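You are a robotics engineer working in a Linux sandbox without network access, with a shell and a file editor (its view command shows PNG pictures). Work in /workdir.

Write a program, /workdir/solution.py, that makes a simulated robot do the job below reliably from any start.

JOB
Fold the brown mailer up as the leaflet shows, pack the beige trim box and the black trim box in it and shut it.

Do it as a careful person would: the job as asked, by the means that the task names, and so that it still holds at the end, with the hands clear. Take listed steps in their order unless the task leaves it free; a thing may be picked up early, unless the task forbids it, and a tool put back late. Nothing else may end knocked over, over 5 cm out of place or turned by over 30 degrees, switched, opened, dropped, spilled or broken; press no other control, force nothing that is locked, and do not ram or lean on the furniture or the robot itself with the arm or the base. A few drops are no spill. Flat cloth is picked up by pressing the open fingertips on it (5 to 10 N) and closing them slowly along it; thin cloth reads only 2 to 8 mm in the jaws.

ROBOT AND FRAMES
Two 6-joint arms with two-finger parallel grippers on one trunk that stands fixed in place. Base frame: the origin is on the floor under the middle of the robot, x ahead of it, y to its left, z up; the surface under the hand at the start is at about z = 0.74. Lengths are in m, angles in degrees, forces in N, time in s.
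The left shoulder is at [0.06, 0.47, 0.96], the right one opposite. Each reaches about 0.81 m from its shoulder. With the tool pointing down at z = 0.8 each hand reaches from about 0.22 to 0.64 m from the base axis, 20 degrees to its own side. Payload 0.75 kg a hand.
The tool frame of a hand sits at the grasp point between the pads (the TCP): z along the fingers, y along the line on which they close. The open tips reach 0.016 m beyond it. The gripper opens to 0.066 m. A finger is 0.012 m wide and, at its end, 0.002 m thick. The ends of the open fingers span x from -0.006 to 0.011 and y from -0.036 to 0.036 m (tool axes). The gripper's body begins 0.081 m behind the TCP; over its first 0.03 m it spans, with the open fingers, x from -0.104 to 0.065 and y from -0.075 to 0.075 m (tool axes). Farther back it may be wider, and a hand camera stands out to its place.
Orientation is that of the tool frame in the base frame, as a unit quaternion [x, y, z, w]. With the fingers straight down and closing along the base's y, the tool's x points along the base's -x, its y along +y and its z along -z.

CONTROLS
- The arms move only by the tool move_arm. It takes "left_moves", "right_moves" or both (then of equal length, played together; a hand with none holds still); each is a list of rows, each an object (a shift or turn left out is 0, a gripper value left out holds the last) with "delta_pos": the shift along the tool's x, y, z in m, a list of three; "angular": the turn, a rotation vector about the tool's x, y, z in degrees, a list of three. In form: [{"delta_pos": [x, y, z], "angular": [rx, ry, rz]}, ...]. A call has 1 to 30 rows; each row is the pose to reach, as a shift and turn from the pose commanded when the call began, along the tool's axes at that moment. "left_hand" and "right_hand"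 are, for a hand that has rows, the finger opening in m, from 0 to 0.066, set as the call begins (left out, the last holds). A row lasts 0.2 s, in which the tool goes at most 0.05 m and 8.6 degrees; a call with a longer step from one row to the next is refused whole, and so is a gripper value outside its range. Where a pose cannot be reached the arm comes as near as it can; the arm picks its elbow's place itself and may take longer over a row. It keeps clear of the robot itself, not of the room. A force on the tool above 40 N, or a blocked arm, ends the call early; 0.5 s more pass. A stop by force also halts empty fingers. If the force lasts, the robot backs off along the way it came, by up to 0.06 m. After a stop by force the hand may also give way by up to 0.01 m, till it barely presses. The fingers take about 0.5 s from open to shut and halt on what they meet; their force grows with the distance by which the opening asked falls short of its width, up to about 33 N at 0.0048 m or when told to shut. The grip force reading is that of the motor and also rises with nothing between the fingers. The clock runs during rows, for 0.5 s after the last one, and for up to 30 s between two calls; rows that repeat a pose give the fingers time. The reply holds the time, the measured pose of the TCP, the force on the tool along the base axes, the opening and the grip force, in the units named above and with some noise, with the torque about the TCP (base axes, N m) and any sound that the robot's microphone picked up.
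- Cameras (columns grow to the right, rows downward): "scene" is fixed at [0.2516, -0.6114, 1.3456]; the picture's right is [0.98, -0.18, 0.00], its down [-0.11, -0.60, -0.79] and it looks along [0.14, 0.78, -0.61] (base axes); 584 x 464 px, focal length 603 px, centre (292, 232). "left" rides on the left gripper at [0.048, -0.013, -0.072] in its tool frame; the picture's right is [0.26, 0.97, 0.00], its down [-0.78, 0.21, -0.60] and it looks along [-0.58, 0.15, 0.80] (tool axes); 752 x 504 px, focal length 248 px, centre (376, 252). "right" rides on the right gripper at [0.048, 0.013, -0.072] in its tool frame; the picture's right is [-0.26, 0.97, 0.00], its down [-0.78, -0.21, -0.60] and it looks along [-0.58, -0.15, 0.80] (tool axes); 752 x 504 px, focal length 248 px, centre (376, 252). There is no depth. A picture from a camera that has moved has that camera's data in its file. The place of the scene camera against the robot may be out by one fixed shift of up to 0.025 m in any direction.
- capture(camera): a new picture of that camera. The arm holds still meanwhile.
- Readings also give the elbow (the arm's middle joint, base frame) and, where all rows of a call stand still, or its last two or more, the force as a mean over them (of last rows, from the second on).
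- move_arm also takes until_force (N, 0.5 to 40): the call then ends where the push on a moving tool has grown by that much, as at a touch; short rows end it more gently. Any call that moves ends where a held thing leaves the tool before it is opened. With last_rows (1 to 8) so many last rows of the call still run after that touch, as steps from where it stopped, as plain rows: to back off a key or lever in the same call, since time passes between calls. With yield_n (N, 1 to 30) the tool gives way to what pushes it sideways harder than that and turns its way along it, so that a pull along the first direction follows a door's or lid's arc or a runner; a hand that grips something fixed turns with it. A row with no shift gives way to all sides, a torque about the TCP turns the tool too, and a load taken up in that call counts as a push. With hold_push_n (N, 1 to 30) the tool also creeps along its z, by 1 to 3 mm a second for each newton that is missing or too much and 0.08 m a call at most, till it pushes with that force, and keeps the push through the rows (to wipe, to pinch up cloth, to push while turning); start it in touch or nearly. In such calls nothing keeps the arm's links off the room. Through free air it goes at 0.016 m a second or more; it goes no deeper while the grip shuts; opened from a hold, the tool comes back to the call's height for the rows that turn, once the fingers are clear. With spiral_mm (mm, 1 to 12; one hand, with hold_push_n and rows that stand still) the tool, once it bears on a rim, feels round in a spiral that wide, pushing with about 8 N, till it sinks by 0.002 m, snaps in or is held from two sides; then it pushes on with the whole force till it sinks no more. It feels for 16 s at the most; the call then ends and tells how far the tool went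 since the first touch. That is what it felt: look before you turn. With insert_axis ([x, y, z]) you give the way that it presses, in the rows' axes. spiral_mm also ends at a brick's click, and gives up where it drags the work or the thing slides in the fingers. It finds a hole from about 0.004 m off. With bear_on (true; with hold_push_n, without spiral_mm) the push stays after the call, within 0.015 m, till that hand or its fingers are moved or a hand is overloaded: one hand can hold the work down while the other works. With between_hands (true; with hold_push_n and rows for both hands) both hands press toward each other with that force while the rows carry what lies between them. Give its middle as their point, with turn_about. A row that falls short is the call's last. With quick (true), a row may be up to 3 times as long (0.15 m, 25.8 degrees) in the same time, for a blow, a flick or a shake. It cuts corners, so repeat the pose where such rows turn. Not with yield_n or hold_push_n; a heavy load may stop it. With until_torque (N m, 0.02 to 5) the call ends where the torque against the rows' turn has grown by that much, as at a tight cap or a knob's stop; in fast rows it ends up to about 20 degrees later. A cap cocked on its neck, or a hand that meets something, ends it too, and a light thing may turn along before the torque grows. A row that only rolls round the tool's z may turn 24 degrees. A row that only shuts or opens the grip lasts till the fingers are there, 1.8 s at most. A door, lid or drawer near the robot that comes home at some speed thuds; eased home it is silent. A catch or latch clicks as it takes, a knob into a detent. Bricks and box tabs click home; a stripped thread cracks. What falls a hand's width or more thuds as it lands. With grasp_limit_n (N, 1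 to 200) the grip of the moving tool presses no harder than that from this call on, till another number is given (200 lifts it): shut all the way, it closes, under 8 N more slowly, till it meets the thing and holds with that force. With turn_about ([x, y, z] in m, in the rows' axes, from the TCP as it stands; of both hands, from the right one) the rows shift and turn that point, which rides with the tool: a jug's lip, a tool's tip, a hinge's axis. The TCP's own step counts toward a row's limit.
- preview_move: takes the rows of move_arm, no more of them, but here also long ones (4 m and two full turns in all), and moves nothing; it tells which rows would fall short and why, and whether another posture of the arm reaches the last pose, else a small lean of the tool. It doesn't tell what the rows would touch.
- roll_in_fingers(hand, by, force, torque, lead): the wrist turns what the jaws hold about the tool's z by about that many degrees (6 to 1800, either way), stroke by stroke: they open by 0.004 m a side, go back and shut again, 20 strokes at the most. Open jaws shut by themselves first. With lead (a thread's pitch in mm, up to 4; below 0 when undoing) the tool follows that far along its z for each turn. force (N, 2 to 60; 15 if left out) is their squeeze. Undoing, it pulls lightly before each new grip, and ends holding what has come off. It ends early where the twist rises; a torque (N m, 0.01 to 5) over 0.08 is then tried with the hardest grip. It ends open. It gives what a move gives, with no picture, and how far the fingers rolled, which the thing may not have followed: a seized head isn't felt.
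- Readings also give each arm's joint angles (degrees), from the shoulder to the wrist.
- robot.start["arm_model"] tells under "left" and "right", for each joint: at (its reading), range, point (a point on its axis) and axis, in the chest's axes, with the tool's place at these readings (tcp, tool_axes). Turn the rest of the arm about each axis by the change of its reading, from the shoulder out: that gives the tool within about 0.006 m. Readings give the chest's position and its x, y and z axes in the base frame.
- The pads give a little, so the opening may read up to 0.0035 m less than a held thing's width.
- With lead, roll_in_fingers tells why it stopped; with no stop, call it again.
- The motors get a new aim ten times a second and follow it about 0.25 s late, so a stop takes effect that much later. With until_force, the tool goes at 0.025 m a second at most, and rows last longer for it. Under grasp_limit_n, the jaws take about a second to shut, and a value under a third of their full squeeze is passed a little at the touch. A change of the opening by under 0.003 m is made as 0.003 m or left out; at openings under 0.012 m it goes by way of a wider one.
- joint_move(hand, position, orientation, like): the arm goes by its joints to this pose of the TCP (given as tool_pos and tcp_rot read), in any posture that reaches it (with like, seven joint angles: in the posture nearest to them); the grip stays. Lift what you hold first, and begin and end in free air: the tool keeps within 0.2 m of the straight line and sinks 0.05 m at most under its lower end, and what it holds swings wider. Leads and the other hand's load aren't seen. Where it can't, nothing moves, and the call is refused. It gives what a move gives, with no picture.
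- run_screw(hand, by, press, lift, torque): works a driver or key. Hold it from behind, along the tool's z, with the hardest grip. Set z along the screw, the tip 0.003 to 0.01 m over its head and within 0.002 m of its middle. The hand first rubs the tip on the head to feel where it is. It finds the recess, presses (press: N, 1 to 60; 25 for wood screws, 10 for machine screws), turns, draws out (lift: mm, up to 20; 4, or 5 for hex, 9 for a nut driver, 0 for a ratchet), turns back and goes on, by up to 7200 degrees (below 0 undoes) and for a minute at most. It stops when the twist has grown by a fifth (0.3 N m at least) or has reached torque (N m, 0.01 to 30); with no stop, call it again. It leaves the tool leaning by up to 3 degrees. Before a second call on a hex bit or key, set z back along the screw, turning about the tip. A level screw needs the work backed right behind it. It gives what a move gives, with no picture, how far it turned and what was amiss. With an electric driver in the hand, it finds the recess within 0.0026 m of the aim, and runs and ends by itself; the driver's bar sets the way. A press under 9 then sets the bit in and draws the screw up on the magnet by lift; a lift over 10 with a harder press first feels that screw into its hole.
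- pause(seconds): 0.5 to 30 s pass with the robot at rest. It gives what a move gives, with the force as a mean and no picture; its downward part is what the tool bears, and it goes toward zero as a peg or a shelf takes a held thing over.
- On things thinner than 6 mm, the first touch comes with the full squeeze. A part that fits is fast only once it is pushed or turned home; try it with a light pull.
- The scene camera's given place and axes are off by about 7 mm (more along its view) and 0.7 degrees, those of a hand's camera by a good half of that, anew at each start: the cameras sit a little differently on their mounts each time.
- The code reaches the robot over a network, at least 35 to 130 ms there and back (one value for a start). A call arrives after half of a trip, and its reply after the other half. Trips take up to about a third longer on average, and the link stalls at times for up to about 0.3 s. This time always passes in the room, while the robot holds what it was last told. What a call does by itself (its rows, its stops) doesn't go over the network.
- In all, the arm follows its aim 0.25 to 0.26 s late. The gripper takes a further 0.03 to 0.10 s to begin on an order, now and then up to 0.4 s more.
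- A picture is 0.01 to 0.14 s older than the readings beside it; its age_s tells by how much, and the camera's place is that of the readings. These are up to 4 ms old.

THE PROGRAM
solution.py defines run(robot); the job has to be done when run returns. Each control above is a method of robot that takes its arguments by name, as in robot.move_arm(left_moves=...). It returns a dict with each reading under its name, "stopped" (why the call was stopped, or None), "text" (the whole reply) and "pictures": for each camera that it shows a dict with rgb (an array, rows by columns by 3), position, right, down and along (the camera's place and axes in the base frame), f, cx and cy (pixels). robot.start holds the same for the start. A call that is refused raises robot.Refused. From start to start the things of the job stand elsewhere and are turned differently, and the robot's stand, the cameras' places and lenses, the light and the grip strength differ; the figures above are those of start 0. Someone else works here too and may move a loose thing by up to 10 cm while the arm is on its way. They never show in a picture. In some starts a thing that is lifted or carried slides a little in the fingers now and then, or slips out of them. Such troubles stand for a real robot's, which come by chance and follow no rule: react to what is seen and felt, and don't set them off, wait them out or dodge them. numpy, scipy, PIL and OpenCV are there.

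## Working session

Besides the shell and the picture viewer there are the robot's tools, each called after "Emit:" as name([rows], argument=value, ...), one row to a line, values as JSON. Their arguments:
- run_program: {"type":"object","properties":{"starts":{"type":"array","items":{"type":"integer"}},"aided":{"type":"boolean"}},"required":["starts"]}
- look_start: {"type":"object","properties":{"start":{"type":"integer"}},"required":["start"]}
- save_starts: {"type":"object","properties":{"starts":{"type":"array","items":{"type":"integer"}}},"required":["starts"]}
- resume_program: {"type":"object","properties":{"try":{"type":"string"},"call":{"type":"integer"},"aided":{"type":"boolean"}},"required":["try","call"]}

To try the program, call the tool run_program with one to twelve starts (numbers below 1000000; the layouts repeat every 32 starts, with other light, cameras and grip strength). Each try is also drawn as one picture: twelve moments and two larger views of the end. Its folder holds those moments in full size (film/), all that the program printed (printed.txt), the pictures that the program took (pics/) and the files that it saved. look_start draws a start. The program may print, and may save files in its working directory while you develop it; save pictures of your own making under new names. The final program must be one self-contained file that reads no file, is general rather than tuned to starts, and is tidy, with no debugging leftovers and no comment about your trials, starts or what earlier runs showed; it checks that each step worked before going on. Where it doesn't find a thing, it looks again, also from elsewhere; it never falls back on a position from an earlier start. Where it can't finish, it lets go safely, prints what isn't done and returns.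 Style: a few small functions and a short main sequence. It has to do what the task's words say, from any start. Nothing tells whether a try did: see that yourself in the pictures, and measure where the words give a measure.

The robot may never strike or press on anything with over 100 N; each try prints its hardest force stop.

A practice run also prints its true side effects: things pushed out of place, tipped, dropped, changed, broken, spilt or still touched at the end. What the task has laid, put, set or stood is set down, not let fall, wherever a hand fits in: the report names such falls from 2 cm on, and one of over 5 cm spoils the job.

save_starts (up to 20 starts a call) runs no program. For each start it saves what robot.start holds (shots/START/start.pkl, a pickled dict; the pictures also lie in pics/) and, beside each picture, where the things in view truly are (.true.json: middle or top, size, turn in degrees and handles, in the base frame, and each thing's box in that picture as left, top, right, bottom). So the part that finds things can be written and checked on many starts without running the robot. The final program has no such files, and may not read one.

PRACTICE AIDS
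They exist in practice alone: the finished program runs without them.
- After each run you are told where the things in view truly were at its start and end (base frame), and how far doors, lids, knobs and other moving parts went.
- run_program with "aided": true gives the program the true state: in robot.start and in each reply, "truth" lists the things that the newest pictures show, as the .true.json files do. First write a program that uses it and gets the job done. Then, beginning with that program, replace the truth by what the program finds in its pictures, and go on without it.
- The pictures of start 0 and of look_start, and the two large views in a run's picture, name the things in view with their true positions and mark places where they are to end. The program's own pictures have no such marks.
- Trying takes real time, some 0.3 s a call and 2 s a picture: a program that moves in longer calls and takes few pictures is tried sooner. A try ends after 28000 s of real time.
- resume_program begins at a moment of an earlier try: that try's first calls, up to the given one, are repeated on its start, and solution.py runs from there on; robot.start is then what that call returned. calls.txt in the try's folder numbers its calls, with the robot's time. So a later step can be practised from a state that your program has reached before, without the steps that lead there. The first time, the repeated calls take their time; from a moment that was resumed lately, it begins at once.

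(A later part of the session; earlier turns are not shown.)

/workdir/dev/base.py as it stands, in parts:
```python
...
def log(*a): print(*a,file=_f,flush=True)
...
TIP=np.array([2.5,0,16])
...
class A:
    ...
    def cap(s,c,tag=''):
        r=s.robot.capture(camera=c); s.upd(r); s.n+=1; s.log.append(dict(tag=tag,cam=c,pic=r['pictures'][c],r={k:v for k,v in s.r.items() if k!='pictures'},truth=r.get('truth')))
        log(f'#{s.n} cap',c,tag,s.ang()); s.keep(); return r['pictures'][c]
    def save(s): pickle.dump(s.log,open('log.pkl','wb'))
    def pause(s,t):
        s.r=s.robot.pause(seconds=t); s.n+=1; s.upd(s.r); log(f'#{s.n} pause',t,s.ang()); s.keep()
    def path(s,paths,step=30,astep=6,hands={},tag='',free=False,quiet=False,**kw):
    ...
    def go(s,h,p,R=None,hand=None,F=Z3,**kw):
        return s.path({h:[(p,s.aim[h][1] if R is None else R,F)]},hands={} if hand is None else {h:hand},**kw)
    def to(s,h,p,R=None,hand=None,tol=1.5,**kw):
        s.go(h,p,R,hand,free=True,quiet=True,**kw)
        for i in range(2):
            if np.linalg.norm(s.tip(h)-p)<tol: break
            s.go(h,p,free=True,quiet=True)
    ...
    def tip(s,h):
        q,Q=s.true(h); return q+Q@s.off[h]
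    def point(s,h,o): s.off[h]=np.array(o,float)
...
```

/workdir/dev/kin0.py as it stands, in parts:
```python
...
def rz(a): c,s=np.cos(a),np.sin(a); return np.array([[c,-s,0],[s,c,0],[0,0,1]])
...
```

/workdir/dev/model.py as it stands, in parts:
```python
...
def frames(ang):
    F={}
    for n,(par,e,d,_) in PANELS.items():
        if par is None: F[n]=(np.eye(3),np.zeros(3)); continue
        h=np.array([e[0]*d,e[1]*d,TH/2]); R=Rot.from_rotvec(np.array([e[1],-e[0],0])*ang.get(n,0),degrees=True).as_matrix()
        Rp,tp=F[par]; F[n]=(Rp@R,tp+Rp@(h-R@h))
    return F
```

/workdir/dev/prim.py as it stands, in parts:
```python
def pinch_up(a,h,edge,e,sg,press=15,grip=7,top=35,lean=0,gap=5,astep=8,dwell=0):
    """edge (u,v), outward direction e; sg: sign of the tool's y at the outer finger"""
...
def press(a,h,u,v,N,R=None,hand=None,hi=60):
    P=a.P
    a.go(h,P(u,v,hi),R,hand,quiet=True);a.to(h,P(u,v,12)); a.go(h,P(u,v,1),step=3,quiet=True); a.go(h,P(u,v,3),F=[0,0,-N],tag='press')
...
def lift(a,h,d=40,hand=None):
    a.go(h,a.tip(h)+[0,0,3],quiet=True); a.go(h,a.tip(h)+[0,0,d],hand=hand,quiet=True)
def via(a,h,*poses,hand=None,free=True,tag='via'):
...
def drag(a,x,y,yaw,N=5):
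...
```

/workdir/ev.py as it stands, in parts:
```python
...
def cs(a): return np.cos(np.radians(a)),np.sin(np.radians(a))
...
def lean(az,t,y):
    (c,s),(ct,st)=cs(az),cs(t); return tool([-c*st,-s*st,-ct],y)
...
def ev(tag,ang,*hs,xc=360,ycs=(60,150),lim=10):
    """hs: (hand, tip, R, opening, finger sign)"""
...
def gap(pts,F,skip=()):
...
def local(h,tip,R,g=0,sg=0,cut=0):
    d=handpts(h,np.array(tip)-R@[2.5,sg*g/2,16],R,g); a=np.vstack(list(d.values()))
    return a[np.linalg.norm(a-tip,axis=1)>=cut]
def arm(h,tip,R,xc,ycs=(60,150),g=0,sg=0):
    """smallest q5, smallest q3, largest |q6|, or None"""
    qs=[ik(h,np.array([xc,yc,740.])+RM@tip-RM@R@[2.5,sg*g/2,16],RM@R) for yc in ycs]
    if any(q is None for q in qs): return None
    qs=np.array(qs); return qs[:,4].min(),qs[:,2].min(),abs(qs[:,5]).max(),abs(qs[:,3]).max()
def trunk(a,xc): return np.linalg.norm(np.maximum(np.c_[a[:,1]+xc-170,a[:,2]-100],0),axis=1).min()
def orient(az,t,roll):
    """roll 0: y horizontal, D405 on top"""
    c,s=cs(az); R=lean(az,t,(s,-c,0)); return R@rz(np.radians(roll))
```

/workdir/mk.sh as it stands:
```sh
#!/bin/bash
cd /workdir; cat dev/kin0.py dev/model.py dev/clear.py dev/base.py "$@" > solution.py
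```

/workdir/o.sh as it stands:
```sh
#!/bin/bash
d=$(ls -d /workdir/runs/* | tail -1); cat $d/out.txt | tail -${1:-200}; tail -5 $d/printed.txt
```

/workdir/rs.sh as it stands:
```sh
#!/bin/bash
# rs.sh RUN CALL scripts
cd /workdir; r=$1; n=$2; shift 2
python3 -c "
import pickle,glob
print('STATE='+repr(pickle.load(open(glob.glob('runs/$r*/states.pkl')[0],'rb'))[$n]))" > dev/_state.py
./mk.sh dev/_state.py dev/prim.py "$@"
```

Emit:
resume_program(try="034_start18", call=43, aided=true)

```text
start 18: the program ran to its end; ended at 103 s after 11 calls; force stops 0; side effects: ml box right inner is still touched; picture: runs/036_start18/film.png
truly, at the start (base frame, m): brown mailer middle [0.35, 0.003, 0.741], turned -99.0 degrees; trim box middle [0.355, -0.294, 0.75], turned -82.0 degrees; brown mailer inside top [0.354, 0.003, 0.743], turned -99.0 degrees; trim box middle [0.471, -0.305, 0.75], turned 148.0 degrees; brown mailer front wall middle [0.265, 0.017, 0.741], turned to 0.0 degrees (shut 90.0, open 0.0); brown mailer back wall middle [0.434, -0.01, 0.741], turned to -0.0 degrees (shut 90.0, open 0.0); brown mailer left outer wall middle [0.368, 0.122, 0.741], turned to -0.0 degrees (shut 90.0, open 0.0); brown mailer right outer wall middle [0.331, -0.115, 0.741], turned to -0.0 degrees (shut 90.0, open 0.0); brown mailer left front ear middle [0.283, 0.124, 0.741], turned to -0.0 degrees (shut 90.0, open 0.0); brown mailer left back ear middle [0.449, 0.098, 0.741], turned to 0.0 degrees (shut 90.0, open 0.0); brown mailer right front ear middle [0.25, -0.091, 0.741], turned to -0.0 degrees (shut 90.0, open 0.0); brown mailer right back ear middle [0.416, -0.117, 0.741], turned to 0.0 degrees (shut 90.0, open 0.0); brown mailer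 left wall top middle [0.373, 0.156, 0.741], turned to 0.0 degrees (shut 90.0, open 0.0); brown mailer right wall top middle [0.326, -0.15, 0.741], turned to 0.0 degrees (shut 90.0, open 0.0); brown mailer lid middle [0.517, -0.023, 0.741], turned to -0.0 degrees (shut 90.0, open 0.0); brown mailer left inner wall middle [0.379, 0.19, 0.741], turned to 0.0 degrees (shut 90.0, open 0.0)
truly, at the end (base frame, m): brown mailer middle [0.342, 0.092, 0.742], turned -92.0 degrees; trim box middle [0.355, -0.294, 0.75], turned -82.0 degrees; brown mailer inside top [0.346, 0.092, 0.743], turned -92.0 degrees; trim box middle [0.471, -0.305, 0.75], turned 148.0 degrees; brown mailer right inner wall middle [0.335, -0.097, 0.741], turned to 0.1 degrees (shut 90.0, open 0.0); brown mailer right wall top middle [0.336, -0.063, 0.741], turned to -0.1 degrees (shut 90.0, open 0.0); brown mailer right outer wall middle [0.337, -0.028, 0.741], turned to -0.0 degrees (shut 90.0, open 0.0); brown mailer tuck flap middle [0.534, 0.084, 0.88], turned to 0.0 degrees (shut 90.0, open 0.0); brown mailer right back ear middle [0.413, -0.02, 0.763], turned to 0.0 degrees (shut 90.0, open 0.0); brown mailer right front ear middle [0.254, -0.014, 0.742], turned to 0.0 degrees (shut 90.0, open 0.0); brown mailer left lid wing middle [0.481, 0.187, 0.824], turned to 1.4 degrees (shut 90.0, open 0.0); brown mailer lid middle [0.478, 0.087, 0.823], turned to -0.2 degrees (shut 90.0, open 0.0); brown mailer right lid wing middle [0.474, -0.014, 0.823], turned to 0.0 degrees (shut 90.0, open 0.0); brown mailer back wall middle [0.418, 0.089, 0.764], turned to 45.1 degrees (shut 90.0, open 0.0); brown mailer front wall middle [0.257, 0.095, 0.742], turned to 0.0 degrees (shut 90.0, open 0.0); brown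 mailer left back ear middle [0.416, 0.196, 0.769], turned to 19.8 degrees (shut 90.0, open 0.0)
truly, parts that move: brown mailer front wall turns from 90 (shut) to 0 (open) degrees: 0 at the start, 0 to 0 on the way, 0 at the end; brown mailer back wall turns from 90 (shut) to 0 (open) degrees: -0 at the start, -0 to 50.5 on the way, 45.1 at the end; brown mailer left outer wall turns from 90 (shut) to 0 (open) degrees: -0 at the start, -0 to -0 on the way, 0 at the end; brown mailer right outer wall turns from 90 (shut) to 0 (open) degrees: -0 at the start, -0 to -0 on the way, -0 at the end; brown mailer left front ear turns from 90 (shut) to 0 (open) degrees: -0 at the start, -0 to -0 on the way, 0 at the end; brown mailer left back ear turns from 90 (shut) to 0 (open) degrees: 0 at the start, 0 to 19.8 on the way, 19.8 at the end; brown mailer right front ear turns from 90 (shut) to 0 (open) degrees: -0 at the start, -0 to -0 on the way, 0 at the end; brown mailer right back ear turns from 90 (shut) to 0 (open) degrees: 0 at the start, 0 to 0 on the way, 0 at the end
```

```bash
cd /workdir; ./o.sh | cut -c1-220
```

```text
#46 via r (195 -5 40) e(-3 -0 -0) F(-6 4 -4) W-0.7 g0.0 back=49 bearL=20 wingL=1 M=343,93,742/-92 | l.f+/back:2 l.f+/bearL:2 l.f+/wingL:-1
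#52 press r (197 -4 1) e(0 0 -2) F(-5 3 18) W0.5 back=48 M=342,92,742/-92 | l.f+/bearL:2 l.f+/wingL:-1
#53 out l (-148 86 34) e(2 -1 -2) F(1 7 -6) W-2.2 back=45 | 
#54 via l (-66 261 159) e(-6 5 -0) F(-6 -17 -2) W1.0 g0.0  | 
UNREACH left [596.21 123.98 910.63]
```

```bash
cd /workdir; cat > t10.py <<'E'
from ev import *
keys=((42,-130,190,35,70),(42,-45,190,35,70),(60,-45,190,18,68),(90,-45,190,12,60),(115,-35,180,7,48),(135,-25,155,4,38),(160,-20,130,3,30))
for roll in (0,-30,-60,-90,30,60,90):
  print('roll',roll)
  for th,u,r,d,t in keys:
    c,s=cs(th); tip=np.array([u,54.1+r*c+d*s,r*s-d*c]); R=orient(180,t,roll)
    a=local('left',tip,R,0,cut=45); F=frames({'back':th,'lid':8*(th>50),'bearL':18}); g=gap(a,F); 
    print('  ',th,int(g[0]),g[1],int(gap(local('left',tip,R),F)[0]),int(trunk(a,335)),np.round(arm('left',tip,R,345)),end=';')
  print()
E
python3 t10.py
```

```text
roll 0
   42 58 wingL 53 307 [ 71.  76. 127.  79.];   42 3 tuck 3 307 [ 64.  69. 124.  82.];   60 7 tuck 7 262 [ 61.  87. 125.  82.];   90 15 tuck 15 193 [ 52. 108. 122.  79.];   115 14 tuck 14 133 [ 38. 119. 114.  69.];   135 19 tuck 10 81 [ 29. 121. 108.  64.];   160 74 bearL 6 28 [ 22. 119. 109.  67.];
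roll -30
   42 53 wingL 48 309 [71. 76. 97. 79.];   42 4 tuck 4 309 [65. 68. 94. 82.];   60 13 tuck 13 272 [61. 86. 95. 82.];   90 11 tuck 10 204 [ 52. 108.  92.  78.];   115 12 tuck 12 137 [ 38. 119.  84.  69.];   135 21 tuck 9 84 [ 29. 120.  78.  64.];   160 71 back 6 43 [ 22. 119.  79.  67.];
roll -60
   42 54 wingL 48 316 [71. 75. 67. 79.];   42 8 tuck 8 316 [65. 68. 64. 82.];   60 8 tuck 8 274 [61. 86. 65. 82.];   90 9 tuck 9 207 [ 52. 108.  63.  78.];   115 17 tuck 15 142 [ 38. 119.  54.  69.];   135 23 lid 9 88 [ 29. 120.  49.  64.];   160 75 back 6 39 [ 22. 119.  50.  67.];
roll -90
   42 58 wingL 49 321 [71. 75. 37. 79.];   42 3 tuck 3 321 [65. 68. 34. 82.];   60 7 tuck 7 281 [62. 86. 35. 82.];   90 15 tuck 14 218 [ 52. 108.  33.  79.];   115 14 tuck 13 144 [ 39. 119.  25.  70.];   135 19 tuck 9 96 [ 29. 121.  19.  65.];   160 73 bearL 7 45 [ 22. 119.  20.  67.];
roll 30
   42 54 wingL 49 303 [ 71.  76. 157.  79.];   42 8 tuck 7 303 [ 64.  69. 155.  82.];   60 7 tuck 7 261 [ 61.  87. 155.  83.];   90 9 tuck 9 196 [ 52. 108. 153.  79.];   115 17 tuck 17 129 [ 38. 119. 144.  70.];   135 23 lid 12 78 [ 28. 121. 138.  65.];   160 75 back 6 30 [ 22. 119. 140.  67.];
roll 60
   42 52 wingL 47 284 [ 71.  77. 175.  79.];   42 3 tuck 3 284 [ 64.  70. 179.  82.];   60 13 tuck 12 258 [ 61.  87. 180.  83.];   90 10 tuck 9 191 [ 52. 109. 177.  79.];   115 12 tuck 12 126 [ 38. 119. 174.  70.];   135 21 tuck 11 75 [ 28. 121. 169.  65.];   160 71 back 8 34 [ 22. 119. 170.  68.];
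roll 90
   42 58 wingL 49 270 [ 71.  77. 145.  79.];   42 3 tuck 3 270 [ 64.  70. 150.  82.];   60 6 tuck 6 231 [ 61.  87. 149.  83.];   90 14 tuck 14 176 [ 52. 109. 153.  79.];   115 13 tuck 13 131 [ 38. 120. 165.  70.];   135 19 tuck 9 87 [ 28. 121. 176.  65.];   160 74 bearL 7 33 [ 22. 119. 177.  68.];
```

```bash
cd /workdir; cat > dev/e14.py <<'E'
def orient(a,az,t,roll):
    c,s=cs(az); return lean(a,az,t,(s,-c,0))@rz(np.radians(roll))
def back2(a):
    P,D=a.P,a.D
    lift(a,'right'); via(a,'right',(P(198,-5,40),lean(a,-10,17,(-1,0,0))),hand=0); press(a,'right',198,-5,20,hi=30)
    a.go('left',a.tip('left')+D(-80,0,5),quiet=True); a.point('left',[2.5,0,16])
    def at(th,u,r,d,t): c,s=cs(th); return P(u,54.1+r*c+d*s,r*s-d*c),orient(a,180,t,-90)
    via(a,'left',at(42,-165,190,45,70),hand=0)
    for k in ((42,-45,190,45,70),(60,-45,190,16,68),(75,-45,190,14,64),(90,-45,190,10,60),(115,-35,180,5,48),(135,-25,155,3,40),(160,-20,130,0,35),(172,-20,130,0,35)):
        a.path({'left':[at(*k)]},tag=str(k))
    a.pause(1)
    for k in ((135,-25,155,3,40),(115,-35,180,5,48),(90,-45,190,10,60),(70,-45,190,20,65),(70,-170,190,20,65)): a.path({'left':[at(*k)]},tag=str(k))
    lift(a,'right'); a.pause(3)
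def run(robot):
    a=A(robot); back2(a); a.cap('scene'); a.save()
E
./rs.sh 034 43 dev/e14.py
```

```text
(no output)
```

Emit:
resume_program(try="034_start18", call=43, aided=true)

```text
start 18: the program ran to its end; ended at 125 s after 28 calls; force stops 0; side effects: none; picture: runs/037_start18/film.png
truly, at the start (base frame, m): brown mailer middle [0.35, 0.003, 0.741], turned -99.0 degrees; trim box middle [0.355, -0.294, 0.75], turned -82.0 degrees; brown mailer inside top [0.354, 0.003, 0.743], turned -99.0 degrees; trim box middle [0.471, -0.305, 0.75], turned 148.0 degrees; brown mailer front wall middle [0.265, 0.017, 0.741], turned to 0.0 degrees (shut 90.0, open 0.0); brown mailer back wall middle [0.434, -0.01, 0.741], turned to -0.0 degrees (shut 90.0, open 0.0); brown mailer left outer wall middle [0.368, 0.122, 0.741], turned to -0.0 degrees (shut 90.0, open 0.0); brown mailer right outer wall middle [0.331, -0.115, 0.741], turned to -0.0 degrees (shut 90.0, open 0.0); brown mailer left front ear middle [0.283, 0.124, 0.741], turned to -0.0 degrees (shut 90.0, open 0.0); brown mailer left back ear middle [0.449, 0.098, 0.741], turned to 0.0 degrees (shut 90.0, open 0.0); brown mailer right front ear middle [0.25, -0.091, 0.741], turned to -0.0 degrees (shut 90.0, open 0.0); brown mailer right back ear middle [0.416, -0.117, 0.741], turned to 0.0 degrees (shut 90.0, open 0.0); brown mailer left wall top middle [0.373, 0.156, 0.741], turned to 0.0 degrees (shut 90.0, open 0.0); brown mailer right wall top middle [0.326, -0.15, 0.741], turned to 0.0 degrees (shut 90.0, open 0.0); brown mailer lid middle [0.517, -0.023, 0.741], turned to -0.0 degrees (shut 90.0, open 0.0); brown mailer left inner wall middle [0.379, 0.19, 0.741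], turned to 0.0 degrees (shut 90.0, open 0.0)
truly, at the end (base frame, m): brown mailer middle [0.342, 0.091, 0.741], turned -92.0 degrees; trim box middle [0.355, -0.294, 0.75], turned -82.0 degrees; brown mailer inside top [0.346, 0.091, 0.743], turned -92.0 degrees; trim box middle [0.471, -0.305, 0.75], turned 148.0 degrees; brown mailer right inner wall middle [0.335, -0.098, 0.741], turned to 0.1 degrees (shut 90.0, open 0.0); brown mailer right wall top middle [0.336, -0.063, 0.742], turned to -0.1 degrees (shut 90.0, open 0.0); brown mailer right outer wall middle [0.337, -0.029, 0.742], turned to 0.0 degrees (shut 90.0, open 0.0); brown mailer right back ear middle [0.399, -0.019, 0.771], turned to -1.0 degrees (shut 90.0, open 0.0); brown mailer right lid wing middle [0.391, -0.011, 0.853], turned to 0.0 degrees (shut 90.0, open 0.0); brown mailer right front ear middle [0.254, -0.014, 0.742], turned to 1.4 degrees (shut 90.0, open 0.0); brown mailer left lid wing middle [0.397, 0.19, 0.853], turned to 1.4 degrees (shut 90.0, open 0.0); brown mailer left back ear middle [0.404, 0.198, 0.771], turned to 5.2 degrees (shut 90.0, open 0.0); brown mailer back wall middle [0.402, 0.089, 0.772], turned to 77.5 degrees (shut 90.0, open 0.0); brown mailer lid middle [0.394, 0.089, 0.853], turned to 29.0 degrees (shut 90.0, open 0.0); brown mailer tuck flap middle [0.372, 0.09, 0.93], turned to 0.1 degrees (shut 90.0, open 0.0); brown mailer left inner wall middle [0.348, 0.28, 0.743], turned to 1.3 degrees (shut 90.0, open 0.0)
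truly, parts that move: brown mailer front wall turns from 90 (shut) to 0 (open) degrees: 0 at the start, 0 to 0 on the way, 0 at the end; brown mailer back wall turns from 90 (shut) to 0 (open) degrees: -0 at the start, -0 to 138.2 on the way, 77.5 at the end; brown mailer left outer wall turns from 90 (shut) to 0 (open) degrees: -0 at the start, -5.6 to -0 on the way, -0 at the end; brown mailer right outer wall turns from 90 (shut) to 0 (open) degrees: -0 at the start, -0 to 2.1 on the way, 0 at the end; brown mailer left front ear turns from 90 (shut) to 0 (open) degrees: -0 at the start, -0 to -0 on the way, 0 at the end; brown mailer left back ear turns from 90 (shut) to 0 (open) degrees: 0 at the start, 0 to 19.8 on the way, 5.2 at the end; brown mailer right front ear turns from 90 (shut) to 0 (open) degrees: -0 at the start, -0 to 1.9 on the way, 1.4 at the end; brown mailer right back ear turns from 90 (shut) to 0 (open) degrees: 0 at the start, -5 to 0 on the way, -1 at the end
```

```bash
cd /workdir; ./o.sh | cut -c1-220
```

```text
#46 via r (195 -6 39) e(-3 -0 -1) F(-7 4 -4) W-0.7 g0.0 back=49 bearL=20 wingL=1 M=343,93,742/-92 | l.f+/back:2 l.f+/bearL:2 l.f+/wingL:-1
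#51 press r (198 -3 1) e(1 1 -2) F(-3 2 16) W0.3 back=48 M=342,92,742/-92 | l.f+/back:2 l.f+/bearL:2 l.f+/wingL:-1
#53 via l (-163 224 90) e(2 -1 -4) F(1 -10 4) W-1.6 g5.7 back=45 | 
#54 (42, -45, 190, 45, 70) l (-48 226 92) e(-3 1 -2) F(-3 -11 4) W-0.3  | 
#55 (60, -45, 190, 16, 68) l (-51 166 154) e(-6 3 -3) F(1 10 -3) W0.7 back=58 lid=1 M=342,92,744/-92 t1 | l.f+/tuck:1 l.f-/tuck:-1
#56 (75, -45, 190, 14, 64) l (-52 120 177) e(-7 3 -3) F(2 8 -4) W1.2 back=72 outerR=1 lid=3 M=342,92,745/-92 t2 | l.f+/tuck:-0 l.f-/tuck:-1
#57 (90, -45, 190, 10, 60) l (-52 67 189) e(-7 3 -1) F(1 7 -3) W1.6 back=86 lid=5 M=342,92,748/-92 t3 | l.f+/tuck:-0 l.f-/tuck:-1
#58 (115, -35, 180, 5, 48) l (-41 -12 168) e(-6 6 3) F(3 7 -4) W2.2 back=110 outerL=-6 outerR=2 fearR=2 lid=8 M=342,92,745/-92 t2 | l.f+/tuck:-0
#59 (135, -25, 155, 3, 40) l (-28 -47 118) e(-3 6 6) F(-0 3 3) W0.8 back=128 bearL=8 bearR=-1 lid=9 M=342,92,744/-92 t1 | l.f+/lid:1 l.f-/lid:2
#60 (160, -20, 130, 0, 35) l (-23 -59 51) e(-3 9 7) F(-2 -0 6) W1.9 back=136 outerL=-1 outerR=0 lid=41 M=342,92,742/-92 | l.f+/lid:0 l.f-/lid:1
#61 (172, -20, 130, 0, 35) l (-22 -65 27) e(-2 10 9) F(0 2 4) W1.7 back=138 outerL=0 bearR=-3 lid=57 | l.f+/lid:-1 l.f-/lid:1
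#62 pause 1 bearR=-5
#63 (135, -25, 155, 3, 40) l (-27 -51 116) e(-2 2 4) F(1 -1 -5) W-1.7 back=112 bearR=-1 lid=36 | l.f+/lid:-0 l.f+/tuck:-1 l.f-/lid:1 l.f-/tuck:-1
#64 (115, -35, 180, 5, 48) l (-38 -18 169) e(-3 -0 4) F(0 -0 -4) W-1.2 back=94 bearL=5 lid=32 | l.f+/tuck:-1 l.f-/tuck:1
#65 (90, -45, 190, 10, 60) l (-49 65 191) e(-4 1 1) F(-2 -7 1) W-0.3 back=78 lid=29 | 
#66 (70, -45, 190, 20, 65) l (-48 137 174) e(-3 -1 2) F(-2 -8 1) W-0.8  | 
#67 (70, -170, 190, 20, 65) l (-174 138 168) e(-4 -0 -4) F(-0 9 -5) W-0.3  | 
#70 pause 3 M=342,91,741/-92
#71 cap scene  innerL=1
```

```bash
cd /workdir; cat > t10.py <<'E'
from ev import *
hold=('right',(20,25,2),lean(0,25,(0,-1,0)),0,0)
ev('pinch',{},('left',(-88,-82,0),lean(180,0,(-1,0,0)),66,-1),xc=340)
ev('pinch',{},('left',(-80,-82,0),lean(0,38,(-1,0,0)),50,-1),xc=340)
ev('in',{'fearL':18},('left',(-142,-96,10),lean(180,60,(-1,0,0)),66,1),hold,xc=340)
for th,u,t,az in ((10,-74,60,180),(30,-74,60,180),(45,-72,58,180),(60,-70,55,180),(75,-68,52,180),(90,-65,50,180),(110,-60,45,180),(135,-55,45,180)):
    c,s=cs(th); r=44; d=1.3+6*s
    ev(f'{th}',{'front':th,'fearL':20*(th<120)},('left',(u,-54.1-r*c-d*s,1.3+r*s-d*c),lean(az,t,(-1,0,0)),66,1),hold,xc=340)
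print()
for az,t,y,v in ((-30,27,(0,-1,0),-10),(-15,27,(0,-1,0),-10),(0,30,(0,-1,0),-20),(-10,35,(0,-1,0),-15)):
    ev(f'{az} {t}',{'front':75,'back':96},('right',(10,v,2),lean(az,t,y),0,0),xc=345)
E
python3 t10.py
```

```text
pinch        l:q3=120,-0,34,55 | l:q3=136,-0,26,45 | l.cam/trunk:24 l.f-/fearL:0 l.f-/front:0
pinch        l:q3=84,-15,85,72 | l:q3=107,-19,72,72 | l.cam/trunk:24 l.f-/front:-1
in           l:q3=148,117,60,-89 r:q3=73,24,38,-52 | l:q3=153,95,60,-94 r:q3=32,15,56,-37 | l.cam/trunk:10 r.f+/base:0 r.f-/base:-0
10           l:q3=140,129,55,-84 r:q3=73,24,38,-52 | l:q3=150,113,61,-92 r:q3=32,15,56,-37 | l.cam/trunk:8 l.f+/front:-1 l.f+/fearL:-0 r.f+/base:0 r.f-/base:-0
30           l:q3=141,126,54,-81 r:q3=73,24,38,-52 | l:q3=150,111,59,-88 r:q3=32,15,56,-37 | l.cam/trunk:11 l.f+/front:-1 l.f+/fearL:-1 r.f+/base:0 r.f-/base:-0
45           l:q3=140,124,49,-76 r:q3=73,24,38,-52 | l:q3=149,109,56,-83 r:q3=32,15,56,-37 | l.cam/trunk:19 l.f+/front:-1 l.f+/fearL:-1 r.f+/base:0 r.f-/base:-0
60           l:q3=138,119,44,-70 r:q3=73,24,38,-52 | l:q3=148,106,51,-76 r:q3=32,15,56,-37 | l.f+/front:-1 l.f+/fearL:-1 r.f+/base:0 r.f-/base:-0
75           l:q3=135,113,39,-63 r:q3=73,24,38,-52 | l:q3=146,102,46,-69 r:q3=32,15,56,-37 | l.f+/front:-1 l.f+/fearL:-1 r.f+/base:0 r.f-/base:-0
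90           l:q3=132,107,36,-56 r:q3=73,24,38,-52 | l:q3=143,98,44,-63 r:q3=32,15,56,-37 | l.f+/front:-1 l.f+/fearL:-1 r.f+/base:0 r.f-/base:-0
110          l:q3=127,94,31,-42 r:q3=73,24,38,-52 | l:q3=138,90,38,-52 r:q3=32,15,56,-37 | l.f+/front:-1 l.f+/fearL:-1 r.f+/base:0 r.f-/base:-0 l.f-/r.d405:23
135          l:q3=123,92,32,-41 r:q3=73,24,38,-52 | l:q3=134,89,39,-52 r:q3=32,15,56,-37 | l.f+/front:0 l.f+/fearL:3 r.f+/base:0 r.f+/front:9 r.f-/base:-0 l.rail/r.d405:22 l.f-/r.d405:9

-30 27       r:q3=82,-3,24,-22 | r:q3=48,-5,42,-18 | r.rail/lid:-1 r.rail/front:7 r.rail/wingR:1 r.f+/base:-1 r.f-/base:-0
-15 27       r:q3=81,16,26,-41 | r:q3=48,7,43,-28 | r.rail/lid:-1 r.rail/wingR:-1 r.rail/front:9 r.f+/base:-1 r.f-/base:-0
0 30         r:q3=82,34,29,-59 | r:q3=51,20,42,-40 | r.rail/lid:-0 r.rail/wingR:-1 r.f+/base:-0 r.f-/base:-1
-10 35       r:q3=89,44,18,-69 | r:q3=60,20,29,-40 | r.rail/lid:-1 r.rail/wingR:-1 r.rail/front:1 r.f+/base:-1 r.f-/base:-1
```

```bash
cd /workdir; cat > dev/seq.py <<'E'
def orient(a,az,t,roll):
    c,s=cs(az); return lean(a,az,t,(s,-c,0))@rz(np.radians(roll))
def hold(a,h,u,v,R,N=22,hand=0):
    a.point(h,TIP); via(a,h,(a.P(u,v,45),R),hand=hand); press(a,h,u,v,N,hi=30)
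def back2(a):
    P,D=a.P,a.D
    a.point('left',[2.5,0,16])
    def at(th,u,r,d,t): c,s=cs(th); return P(u,54.1+r*c+d*s,r*s-d*c),orient(a,180,t,-90)
    via(a,'left',(P(-190,0,130),orient(a,180,50,-90)),at(42,-165,190,45,70),hand=0)
    hold(a,'right',198,-5,lean(a,-10,17,(-1,0,0)))
    for k in ((42,-45,190,45,70),(60,-45,190,16,68),(90,-45,190,10,60),(115,-35,180,5,48),(135,-25,160,3,40),(145,-22,150,2,38)):
        a.path({'left':[at(*k)]},tag=str(k))
    a.pause(2)
    a.path({'left':[at(*k) for k in ((135,-25,155,3,40),(115,-35,180,5,48),(90,-45,190,10,60),(70,-45,190,20,65),(70,-170,190,20,65))]},tag='back')
    lift(a,'right')
def front(a):
    P,D=a.P,a.D
    via(a,'left',(P(-100,-70,70),lean(a,180,0,(-1,0,0))))
    pinch_up(a,'left',(-133.5,-80),(-1,0),1,16,8,38,astep=8); log('set',a.A['fearL'])
    a.point('left',[2.5,33,16]); via(a,'left',(P(-170,-90,40),lean(a,172,60,(-1,0,0))),hand=66)
    hold(a,'right',25,25,lean(a,0,27,(0,-1,0)),25)
    a.to('left',P(-142,-90,10))
    a.go('left',P(-110,-94,5),step=8,tag='in')
    for u,w,f in ((-95,3,0),(-87,3,2),(-80,4,4),(-74,7,4)): a.go('left',P(u,-96,w),F=D(f,0,0),step=4,tag=f'in {u}')
    def at(th,u,t,az,N=0,push=0,r=44): c,s=cs(th); d=1.3+6*s; return P(u,-54.1-r*c-d*s,1.3+r*s-d*c),lean(a,az,t,(-1,0,0)),D(push,s*N,c*N)
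    for k in ((20,-74,60,172),(30,-73,60,174),(45,-72,58,178),(60,-70,55,180),(75,-68,52,180),(90,-65,50,180),(110,-62,45,180),(130,-60,45,180),(145,-60,45,180),(155,-60,45,180)):
        a.path({'left':[at(*k,N=3,push=2*(k[0]<50))]},tag=str(k))
    a.pause(2)
    a.path({'left':[at(th,-62,45,180) for th in (130,110,90,70)]+[(P(-90,-80,90),lean(a,180,45,(-1,0,0)))]},tag='back')
    lift(a,'right',90)
E
cat > dev/r.py <<'E'
def run(robot):
    a=A(robot); P,D=a.P,a.D
    lift(a,'right'); a.go('left',a.tip('left')+D(-80,0,5),quiet=True)
    front(a); back2(a); a.cap('scene'); a.save()
E
./rs.sh 034 43 dev/seq.py dev/r.py
```

```text
(no output)
```

Emit:
resume_program(try="034_start18", call=43, aided=true)

```text
start 18: the program ran to its end; ended at 95 s after 5 calls; force stops 0; side effects: none; picture: runs/038_start18/film.png
truly, at the start (base frame, m): brown mailer middle [0.35, 0.003, 0.741], turned -99.0 degrees; trim box middle [0.355, -0.294, 0.75], turned -82.0 degrees; brown mailer inside top [0.354, 0.003, 0.743], turned -99.0 degrees; trim box middle [0.471, -0.305, 0.75], turned 148.0 degrees; brown mailer front wall middle [0.265, 0.017, 0.741], turned to 0.0 degrees (shut 90.0, open 0.0); brown mailer back wall middle [0.434, -0.01, 0.741], turned to -0.0 degrees (shut 90.0, open 0.0); brown mailer left outer wall middle [0.368, 0.122, 0.741], turned to -0.0 degrees (shut 90.0, open 0.0); brown mailer right outer wall middle [0.331, -0.115, 0.741], turned to -0.0 degrees (shut 90.0, open 0.0); brown mailer left front ear middle [0.283, 0.124, 0.741], turned to -0.0 degrees (shut 90.0, open 0.0); brown mailer left back ear middle [0.449, 0.098, 0.741], turned to 0.0 degrees (shut 90.0, open 0.0); brown mailer right front ear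 middle [0.25, -0.091, 0.741], turned to -0.0 degrees (shut 90.0, open 0.0); brown mailer right back ear middle [0.416, -0.117, 0.741], turned to 0.0 degrees (shut 90.0, open 0.0); brown mailer left wall top middle [0.373, 0.156, 0.741], turned to 0.0 degrees (shut 90.0, open 0.0); brown mailer right wall top middle [0.326, -0.15, 0.741], turned to 0.0 degrees (shut 90.0, open 0.0); brown mailer lid middle [0.517, -0.023, 0.741], turned to -0.0 degrees (shut 90.0, open 0.0); brown mailer left inner wall middle [0.379, 0.19, 0.741], turned to 0.0 degrees (shut 90.0, open 0.0)
truly, at the end (base frame, m): brown mailer middle [0.342, 0.093, 0.742], turned -92.0 degrees; trim box middle [0.355, -0.294, 0.75], turned -82.0 degrees; brown mailer inside top [0.346, 0.093, 0.743], turned -92.0 degrees; trim box middle [0.471, -0.305, 0.75], turned 148.0 degrees; brown mailer left front ear middle [0.261, 0.204, 0.742], turned to 0.0 degrees (shut 90.0, open 0.0); brown mailer front wall middle [0.257, 0.095, 0.742], turned to 0.0 degrees (shut 90.0, open 0.0); brown mailer back wall middle [0.418, 0.091, 0.764], turned to 45.1 degrees (shut 90.0, open 0.0); brown mailer left outer wall middle [0.345, 0.213, 0.742], turned to -0.0 degrees (shut 90.0, open 0.0); brown mailer left wall top middle [0.346, 0.248, 0.742], turned to 0.2 degrees (shut 90.0, open 0.0); brown mailer right outer wall middle [0.339, -0.027, 0.742], turned to 0.0 degrees (shut 90.0, open 0.0); brown mailer right front ear middle [0.255, -0.013, 0.742], turned to 0.0 degrees (shut 90.0, open 0.0); brown mailer right back ear middle [0.414, -0.018, 0.763], turned to 0.0 degrees (shut 90.0, open 0.0); brown mailer left back ear middle [0.414, 0.199, 0.769], turned to 19.8 degrees (shut 90.0, open 0.0); brown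 mailer left inner wall middle [0.347, 0.282, 0.742], turned to -0.0 degrees (shut 90.0, open 0.0); brown mailer lid middle [0.478, 0.089, 0.823], turned to -0.2 degrees (shut 90.0, open 0.0); brown mailer right wall top middle [0.338, -0.062, 0.742], turned to 0.3 degrees (shut 90.0, open 0.0)
truly, parts that move: brown mailer front wall turns from 90 (shut) to 0 (open) degrees: 0 at the start, 0 to 0 on the way, 0 at the end; brown mailer back wall turns from 90 (shut) to 0 (open) degrees: -0 at the start, -0 to 50.5 on the way, 45.1 at the end; brown mailer left outer wall turns from 90 (shut) to 0 (open) degrees: -0 at the start, -0 to -0 on the way, -0 at the end; brown mailer right outer wall turns from 90 (shut) to 0 (open) degrees: -0 at the start, -0 to -0 on the way, 0 at the end; brown mailer left front ear turns from 90 (shut) to 0 (open) degrees: -0 at the start, -0 to -0 on the way, 0 at the end; brown mailer left back ear turns from 90 (shut) to 0 (open) degrees: 0 at the start, 0 to 19.8 on the way, 19.8 at the end; brown mailer right front ear turns from 90 (shut) to 0 (open) degrees: -0 at the start, -0 to -0 on the way, 0 at the end; brown mailer right back ear turns from 90 (shut) to 0 (open) degrees: 0 at the start, 0 to 0 on the way, 0 at the end
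```

```bash
cd /workdir; ./o.sh | cut -c1-220
```

```text
#47 via l (-130 -47 44) e(-2 5 0) F(4 7 -5) W1.5 back=45 bearL=20 wingL=1 M=342,93,742/-92 | l.rail/r.d405:1 l.f-/r.d405:24
#48 via l (-115 -57 60) e(-15 13 -10) F(3 5 -4) W20.2 left hand out of reach, approached as far as the arm can: row 7 (row 7: the arm would meet the other arm; short by 0.004 m and 2.0 degrees)  | l.rail/r.rail:28 l.rail
[ 52.95  18.38 112.87   3.36  50.23  51.6 ]
```

```bash
cd /workdir; cat >> dev/seq.py <<'E'
def park(a,h):
    s=-1 if h=='left' else 1; a.point(h,TIP)
    a.go(h,a.tip(h)+[0,0,3],quiet=True); p=a.tip(h); p[2]=max(p[2],830); a.go(h,p,quiet=True)
    via(a,h,(a.P(s*190,-20,130),lean(a,90-90*s,8,(-1,0,0))),free=False,tag='park')
E
cat > dev/r.py <<'E'
def run(robot):
    a=A(robot); P,D=a.P,a.D
    park(a,'right'); a.go('left',a.tip('left')+D(-80,0,5),quiet=True)
    front(a); park(a,'right'); back2(a); a.cap('scene'); a.save()
E
./rs.sh 034 43 dev/seq.py dev/r.py
```

```text
(no output)
```

Emit:
resume_program(try="034_start18", call=43, aided=true)

```text
start 18: the program ran to its end; ended at 172 s after 47 calls; force stops 0; side effects: none; picture: runs/039_start18/film.png
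truly, at the start (base frame, m): brown mailer middle [0.35, 0.003, 0.741], turned -99.0 degrees; trim box middle [0.355, -0.294, 0.75], turned -82.0 degrees; brown mailer inside top [0.354, 0.003, 0.743], turned -99.0 degrees; trim box middle [0.471, -0.305, 0.75], turned 148.0 degrees; brown mailer front wall middle [0.265, 0.017, 0.741], turned to 0.0 degrees (shut 90.0, open 0.0); brown mailer back wall middle [0.434, -0.01, 0.741], turned to -0.0 degrees (shut 90.0, open 0.0); brown mailer left outer wall middle [0.368, 0.122, 0.741], turned to -0.0 degrees (shut 90.0, open 0.0); brown mailer right outer wall middle [0.331, -0.115, 0.741], turned to -0.0 degrees (shut 90.0, open 0.0); brown mailer left front ear middle [0.283, 0.124, 0.741], turned to -0.0 degrees (shut 90.0, open 0.0); brown mailer left back ear middle [0.449, 0.098, 0.741], turned to 0.0 degrees (shut 90.0, open 0.0); brown mailer right front ear middle [0.25, -0.091, 0.741], turned to -0.0 degrees (shut 90.0, open 0.0); brown mailer right back ear middle [0.416, -0.117, 0.741], turned to 0.0 degrees (shut 90.0, open 0.0); brown mailer left wall top middle [0.373, 0.156, 0.741], turned to 0.0 degrees (shut 90.0, open 0.0); brown mailer right wall top middle [0.326, -0.15, 0.741], turned to 0.0 degrees (shut 90.0, open 0.0); brown mailer lid middle [0.517, -0.023, 0.741], turned to -0.0 degrees (shut 90.0, open 0.0); brown mailer left inner wall middle [0.379, 0.19, 0.741], turned to 0.0 degrees (shut 90.0, open 0.0)
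truly, at the end (base frame, m): brown mailer middle [0.363, 0.083, 0.741], turned -102.0 degrees; trim box middle [0.355, -0.294, 0.75], turned -82.0 degrees; brown mailer inside top [0.367, 0.083, 0.743], turned -102.0 degrees; trim box middle [0.471, -0.305, 0.75], turned 148.0 degrees; brown mailer left front ear middle [0.329, 0.202, 0.771], turned to 4.3 degrees (shut 90.0, open 0.0); brown mailer front wall middle [0.304, 0.096, 0.772], turned to 78.8 degrees (shut 90.0, open 0.0); brown mailer right inner wall middle [0.322, -0.101, 0.742], turned to 0.0 degrees (shut 90.0, open 0.0); brown mailer right front ear middle [0.28, -0.01, 0.771], turned to -2.3 degrees (shut 90.0, open 0.0); brown mailer right wall top middle [0.329, -0.068, 0.742], turned to 0.3 degrees (shut 90.0, open 0.0); brown mailer left outer wall middle [0.388, 0.201, 0.742], turned to 0.0 degrees (shut 90.0, open 0.0); brown mailer right outer wall middle [0.337, -0.034, 0.742], turned to 0.0 degrees (shut 90.0, open 0.0); brown mailer left wall top middle [0.396, 0.235, 0.742], turned to 1.1 degrees (shut 90.0, open 0.0); brown mailer right back ear middle [0.414, -0.039, 0.762], turned to 0.0 degrees (shut 90.0, open 0.0); brown mailer left inner wall middle [0.403, 0.268, 0.742], turned to -0.0 degrees (shut 90.0, open 0.0); brown mailer left back ear middle [0.455, 0.173, 0.768], turned to 19.5 degrees (shut 90.0, open 0.0); brown mailer right lid wing middle [0.478, -0.044, 0.819], turned to 0.0 degrees (shut 90.0, open 0.0)
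truly, parts that move: brown mailer front wall turns from 90 (shut) to 0 (open) degrees: 0 at the start, -0.1 to 142.4 on the way, 78.8 at the end; brown mailer back wall turns from 90 (shut) to 0 (open) degrees: -0 at the start, -0 to 50.5 on the way, 41.9 at the end; brown mailer left outer wall turns from 90 (shut) to 0 (open) degrees: -0 at the start, -3 to 0.4 on the way, 0 at the end; brown mailer right outer wall turns from 90 (shut) to 0 (open) degrees: -0 at the start, -0 to 0.9 on the way, 0 at the end; brown mailer left front ear turns from 90 (shut) to 0 (open) degrees: -0 at the start, -11.1 to 45.7 on the way, 4.3 at the end; brown mailer left back ear turns from 90 (shut) to 0 (open) degrees: 0 at the start, 0 to 19.8 on the way, 19.5 at the end; brown mailer right front ear turns from 90 (shut) to 0 (open) degrees: -0 at the start, -16.1 to -0 on the way, -2.3 at the end; brown mailer right back ear turns from 90 (shut) to 0 (open) degrees: 0 at the start, 0 to 0 on the way, 0 at the end
```

```bash
cd /workdir; ./o.sh | cut -c1-220
```

```text
#46 park r (188 -24 129) e(-2 -4 -1) F(-7 3 -2) W-0.8 back=49 bearL=20 wingL=1 M=343,93,742/-92 | l.f+/back:2 l.f+/bearL:2 l.f+/wingL:-1
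#48 via l (-127 -48 47) e(-0 6 1) F(4 6 -3) W0.9 back=45 M=342,93,742/-92 | 
#49 via l (-102 -63 70) e(-2 7 0) F(4 4 -4) W2.1  | 
#56 shut 16 8 38 5 8 l (-88 -80 2) e(1 -0 -1) F(-1 -1 20) W-1.2 g61.9  | 
#57 up l (-74 -79 1) e(1 1 -1) F(-6 -3 19) W-0.4 g54.6 fearL=46 | 
set 18.8
#60 via l (-165 -92 41) e(5 -2 1) F(1 2 3) W-3.6 g66.0 fearL=19 | 
#61 via r (24 26 46) e(-1 1 1) F(9 -5 2) W0.7 g0.0  | 
#66 press r (22 26 2) e(-2 1 -0) F(-3 2 28) W0.8 back=44 M=342,92,741/-92 | 
#69 in l (-111 -94 6) e(-1 1 1) F(-2 -3 4) W-0.1 fearL=22 | l.f+/fearL:0
#70 in -95 l (-97 -95 4) e(-2 1 1) F(-4 -3 4) W1.5 fearL=28 | l.f+/fearL:1
#71 in -87 l (-90 -96 3) e(-3 -0 0) F(-5 -2 1) W1.9 front=3 fearL=31 | l.f+/fearL:1
#72 in -80 l (-85 -96 2) e(-3 -2 -2) F(-6 -1 -6) W2.5 front=7 M=342,92,741/-91 | l.f+/front:2 l.f+/fearL:2
#73 in -74 l (-81 -95 4) e(-5 -3 -2) F(-9 -1 -9) W3.2 front=12 fearL=28 M=340,91,741/-90 | l.f+/fearL:2 l.f+/front:2
#74 (20, -74, 60, 172) l (-80 -95 10) e(-5 2 -4) F(-4 4 -16) W3.4 front=21 fearL=27 M=340,90,742/-90 | l.f+/front:2 l.f+/fearL:1
#75 (30, -73, 60, 174) l (-80 -93 15) e(-7 1 -5) F(-4 5 -17) W2.5 front=27 fearL=29 M=340,90,742/-90 t1 | l.f+/front:0 l.f+/fearL:-1
#76 (45, -72, 58, 178) l (-80 -89 22) e(-8 -0 -7) F(-3 3 -17) W2.6 front=37 fearL=32 M=340,90,744/-90 t2 | l.cam/trunk:24 l.f+/front:-1 l.f+/fearL:-1
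#77 (60, -70, 55, 180) l (-80 -83 27) e(-10 -2 -9) F(-7 -5 -16) W0.9 front=52 fearL=33 | l.f+/front:-1 l.f+/fearL:-0
#78 (75, -68, 52, 180) l (-78 -74 34) e(-10 -2 -8) F(-5 -5 -11) W-0.1 front=76 fearL=28 M=340,90,741/-90 | l.f+/front:1 l.f+/fearL:1
#79 (90, -65, 50, 180) l (-76 -64 37) e(-11 -3 -8) F(-4 -6 -10) W-0.5 front=90 fearL=23 | l.f+/front:-0 l.f+/fearL:-1
#80 (110, -62, 45, 180) l (-72 -54 39) e(-10 -8 -6) F(-14 -14 4) W-1.3 front=104 outerL=-3 fearL=20 M=340,90,743/-90 t1 | l.f+/front:-1 l.f+/fearL:-1
#81 (130, -60, 45, 180) l (-67 -55 38) e(-7 -4 -0) F(-12 -16 13) W-1.2 front=102 back=43 M=354,85,742/-96 t1 | l.f+/front:-0 l.f+/fearL:-0
#82 (145, -60, 45, 180) l (-58 -44 31) e(-1 -8 0) F(-4 -9 5) W-3.3 front=121 back=42 outerL=0 fearL=2 fearR=-1 M=363,84,741/-102 | l.f+/front:-0 l.f+/fearL:0 l.f-/r.d405:27
#83 (155, -60, 45, 180) l (-57 -32 24) e(3 -17 0) F(-9 -23 15) W-5.3 g64.9 front=141 fearL=-8 fearR=-9 | l.f+/front:-1 l.f+/fearL:0 l.rail/r.d405:29 l.f-/r.d405:27
#84 pause 2 front=142 fearL=-11 fearR=-16
#85 back l (-91 -82 88) e(-1 -2 -2) F(3 6 -4) W-1.3 front=79 fearL=4 fearR=-2 | 
#90 park r (190 -23 128) e(-0 -3 -2) F(-8 3 -1) W0.6 M=363,83,741/-102 | 
UNREACH [617.79 197.53 833.69]
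```

```bash
cd /workdir; cat > dev/r.py <<'E'
def run(robot):
    a=A(robot); P,D=a.P,a.D
    park(a,'left'); drag(a,340,112,-85); park(a,'left'); park(a,'right')
    back2(a); park(a,'left'); park(a,'right'); a.cap('scene'); a.save()
E
./rs.sh 039 90 dev/seq.py dev/r.py
```

```text
(no output)
```

Emit:
resume_program(try="039_start18", call=90, aided=true)

```text
start 18: the program ran to its end; ended at 250 s after 40 calls; force stops 0; side effects: none; picture: runs/040_start18/film.png
truly, at the start (base frame, m): brown mailer middle [0.35, 0.003, 0.741], turned -99.0 degrees; trim box middle [0.355, -0.294, 0.75], turned -82.0 degrees; brown mailer inside top [0.354, 0.003, 0.743], turned -99.0 degrees; trim box middle [0.471, -0.305, 0.75], turned 148.0 degrees; brown mailer front wall middle [0.265, 0.017, 0.741], turned to 0.0 degrees (shut 90.0, open 0.0); brown mailer back wall middle [0.434, -0.01, 0.741], turned to -0.0 degrees (shut 90.0, open 0.0); brown mailer left outer wall middle [0.368, 0.122, 0.741], turned to -0.0 degrees (shut 90.0, open 0.0); brown mailer right outer wall middle [0.331, -0.115, 0.741], turned to -0.0 degrees (shut 90.0, open 0.0); brown mailer left front ear middle [0.283, 0.124, 0.741], turned to -0.0 degrees (shut 90.0, open 0.0); brown mailer left back ear middle [0.449, 0.098, 0.741], turned to 0.0 degrees (shut 90.0, open 0.0); brown mailer right front ear middle [0.25, -0.091, 0.741], turned to -0.0 degrees (shut 90.0, open 0.0); brown mailer right back ear middle [0.416, -0.117, 0.741], turned to 0.0 degrees (shut 90.0, open 0.0); brown mailer left wall top middle [0.373, 0.156, 0.741], turned to 0.0 degrees (shut 90.0, open 0.0); brown mailer right wall top middle [0.326, -0.15, 0.741], turned to 0.0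 degrees (shut 90.0, open 0.0); brown mailer lid middle [0.517, -0.023, 0.741], turned to -0.0 degrees (shut 90.0, open 0.0); brown mailer left inner wall middle [0.379, 0.19, 0.741], turned to 0.0 degrees (shut 90.0, open 0.0)
truly, at the end (base frame, m): brown mailer middle [0.351, 0.111, 0.742], turned -91.0 degrees; trim box middle [0.355, -0.294, 0.75], turned -82.0 degrees; brown mailer inside top [0.355, 0.111, 0.743], turned -91.0 degrees; trim box middle [0.471, -0.305, 0.75], turned 148.0 degrees; brown mailer left lid wing middle [0.441, 0.21, 0.852], turned to 1.1 degrees (shut 90.0, open 0.0); brown mailer right inner wall middle [0.349, -0.078, 0.741], turned to 0.1 degrees (shut 90.0, open 0.0); brown mailer right lid wing middle [0.438, 0.01, 0.852], turned to 0.0 degrees (shut 90.0, open 0.0); brown mailer right front ear middle [0.289, 0.003, 0.771], turned to -2.3 degrees (shut 90.0, open 0.0); brown mailer left inner wall middle [0.354, 0.3, 0.743], turned to 1.2 degrees (shut 90.0, open 0.0); brown mailer right wall top middle [0.349, -0.044, 0.742], turned to -0.0 degrees (shut 90.0, open 0.0); brown mailer left front ear middle [0.295, 0.221, 0.771], turned to 4.2 degrees (shut 90.0, open 0.0); brown mailer left wall top middle [0.353, 0.266, 0.742], turned to 1.3 degrees (shut 90.0, open 0.0); brown mailer right outer wall middle [0.35, -0.009, 0.742], turned to -0.0 degrees (shut 90.0, open 0.0); brown mailer left back ear middle [0.413, 0.219, 0.771], turned to 7.5 degrees (shut 90.0, open 0.0); brown mailer right back ear middle [0.414, 0.002, 0.77], turned to -1.2 degrees (shut 90.0, open 0.0); brown mailer left outer wall middle [0.353, 0.231, 0.742], turned to 0.1 degrees (shut 90.0, open 0.0)
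truly, parts that move: brown mailer front wall turns from 90 (shut) to 0 (open) degrees: 0 at the start, -0.1 to 142.4 on the way, 78.5 at the end; brown mailer back wall turns from 90 (shut) to 0 (open) degrees: -0 at the start, -0 to 136.7 on the way, 72.2 at the end; brown mailer left outer wall turns from 90 (shut) to 0 (open) degrees: -0 at the start, -3 to 0.4 on the way, 0.1 at the end; brown mailer right outer wall turns from 90 (shut) to 0 (open) degrees: -0 at the start, -0.2 to 2.2 on the way, -0 at the end; brown mailer left front ear turns from 90 (shut) to 0 (open) degrees: -0 at the start, -11.1 to 45.7 on the way, 4.2 at the end; brown mailer left back ear turns from 90 (shut) to 0 (open) degrees: 0 at the start, 0 to 19.8 on the way, 7.5 at the end; brown mailer right front ear turns from 90 (shut) to 0 (open) degrees: -0 at the start, -16.1 to -0 on the way, -2.3 at the end; brown mailer right back ear turns from 90 (shut) to 0 (open) degrees: 0 at the start, -2.7 to 0 on the way, -1.2 at the end
```

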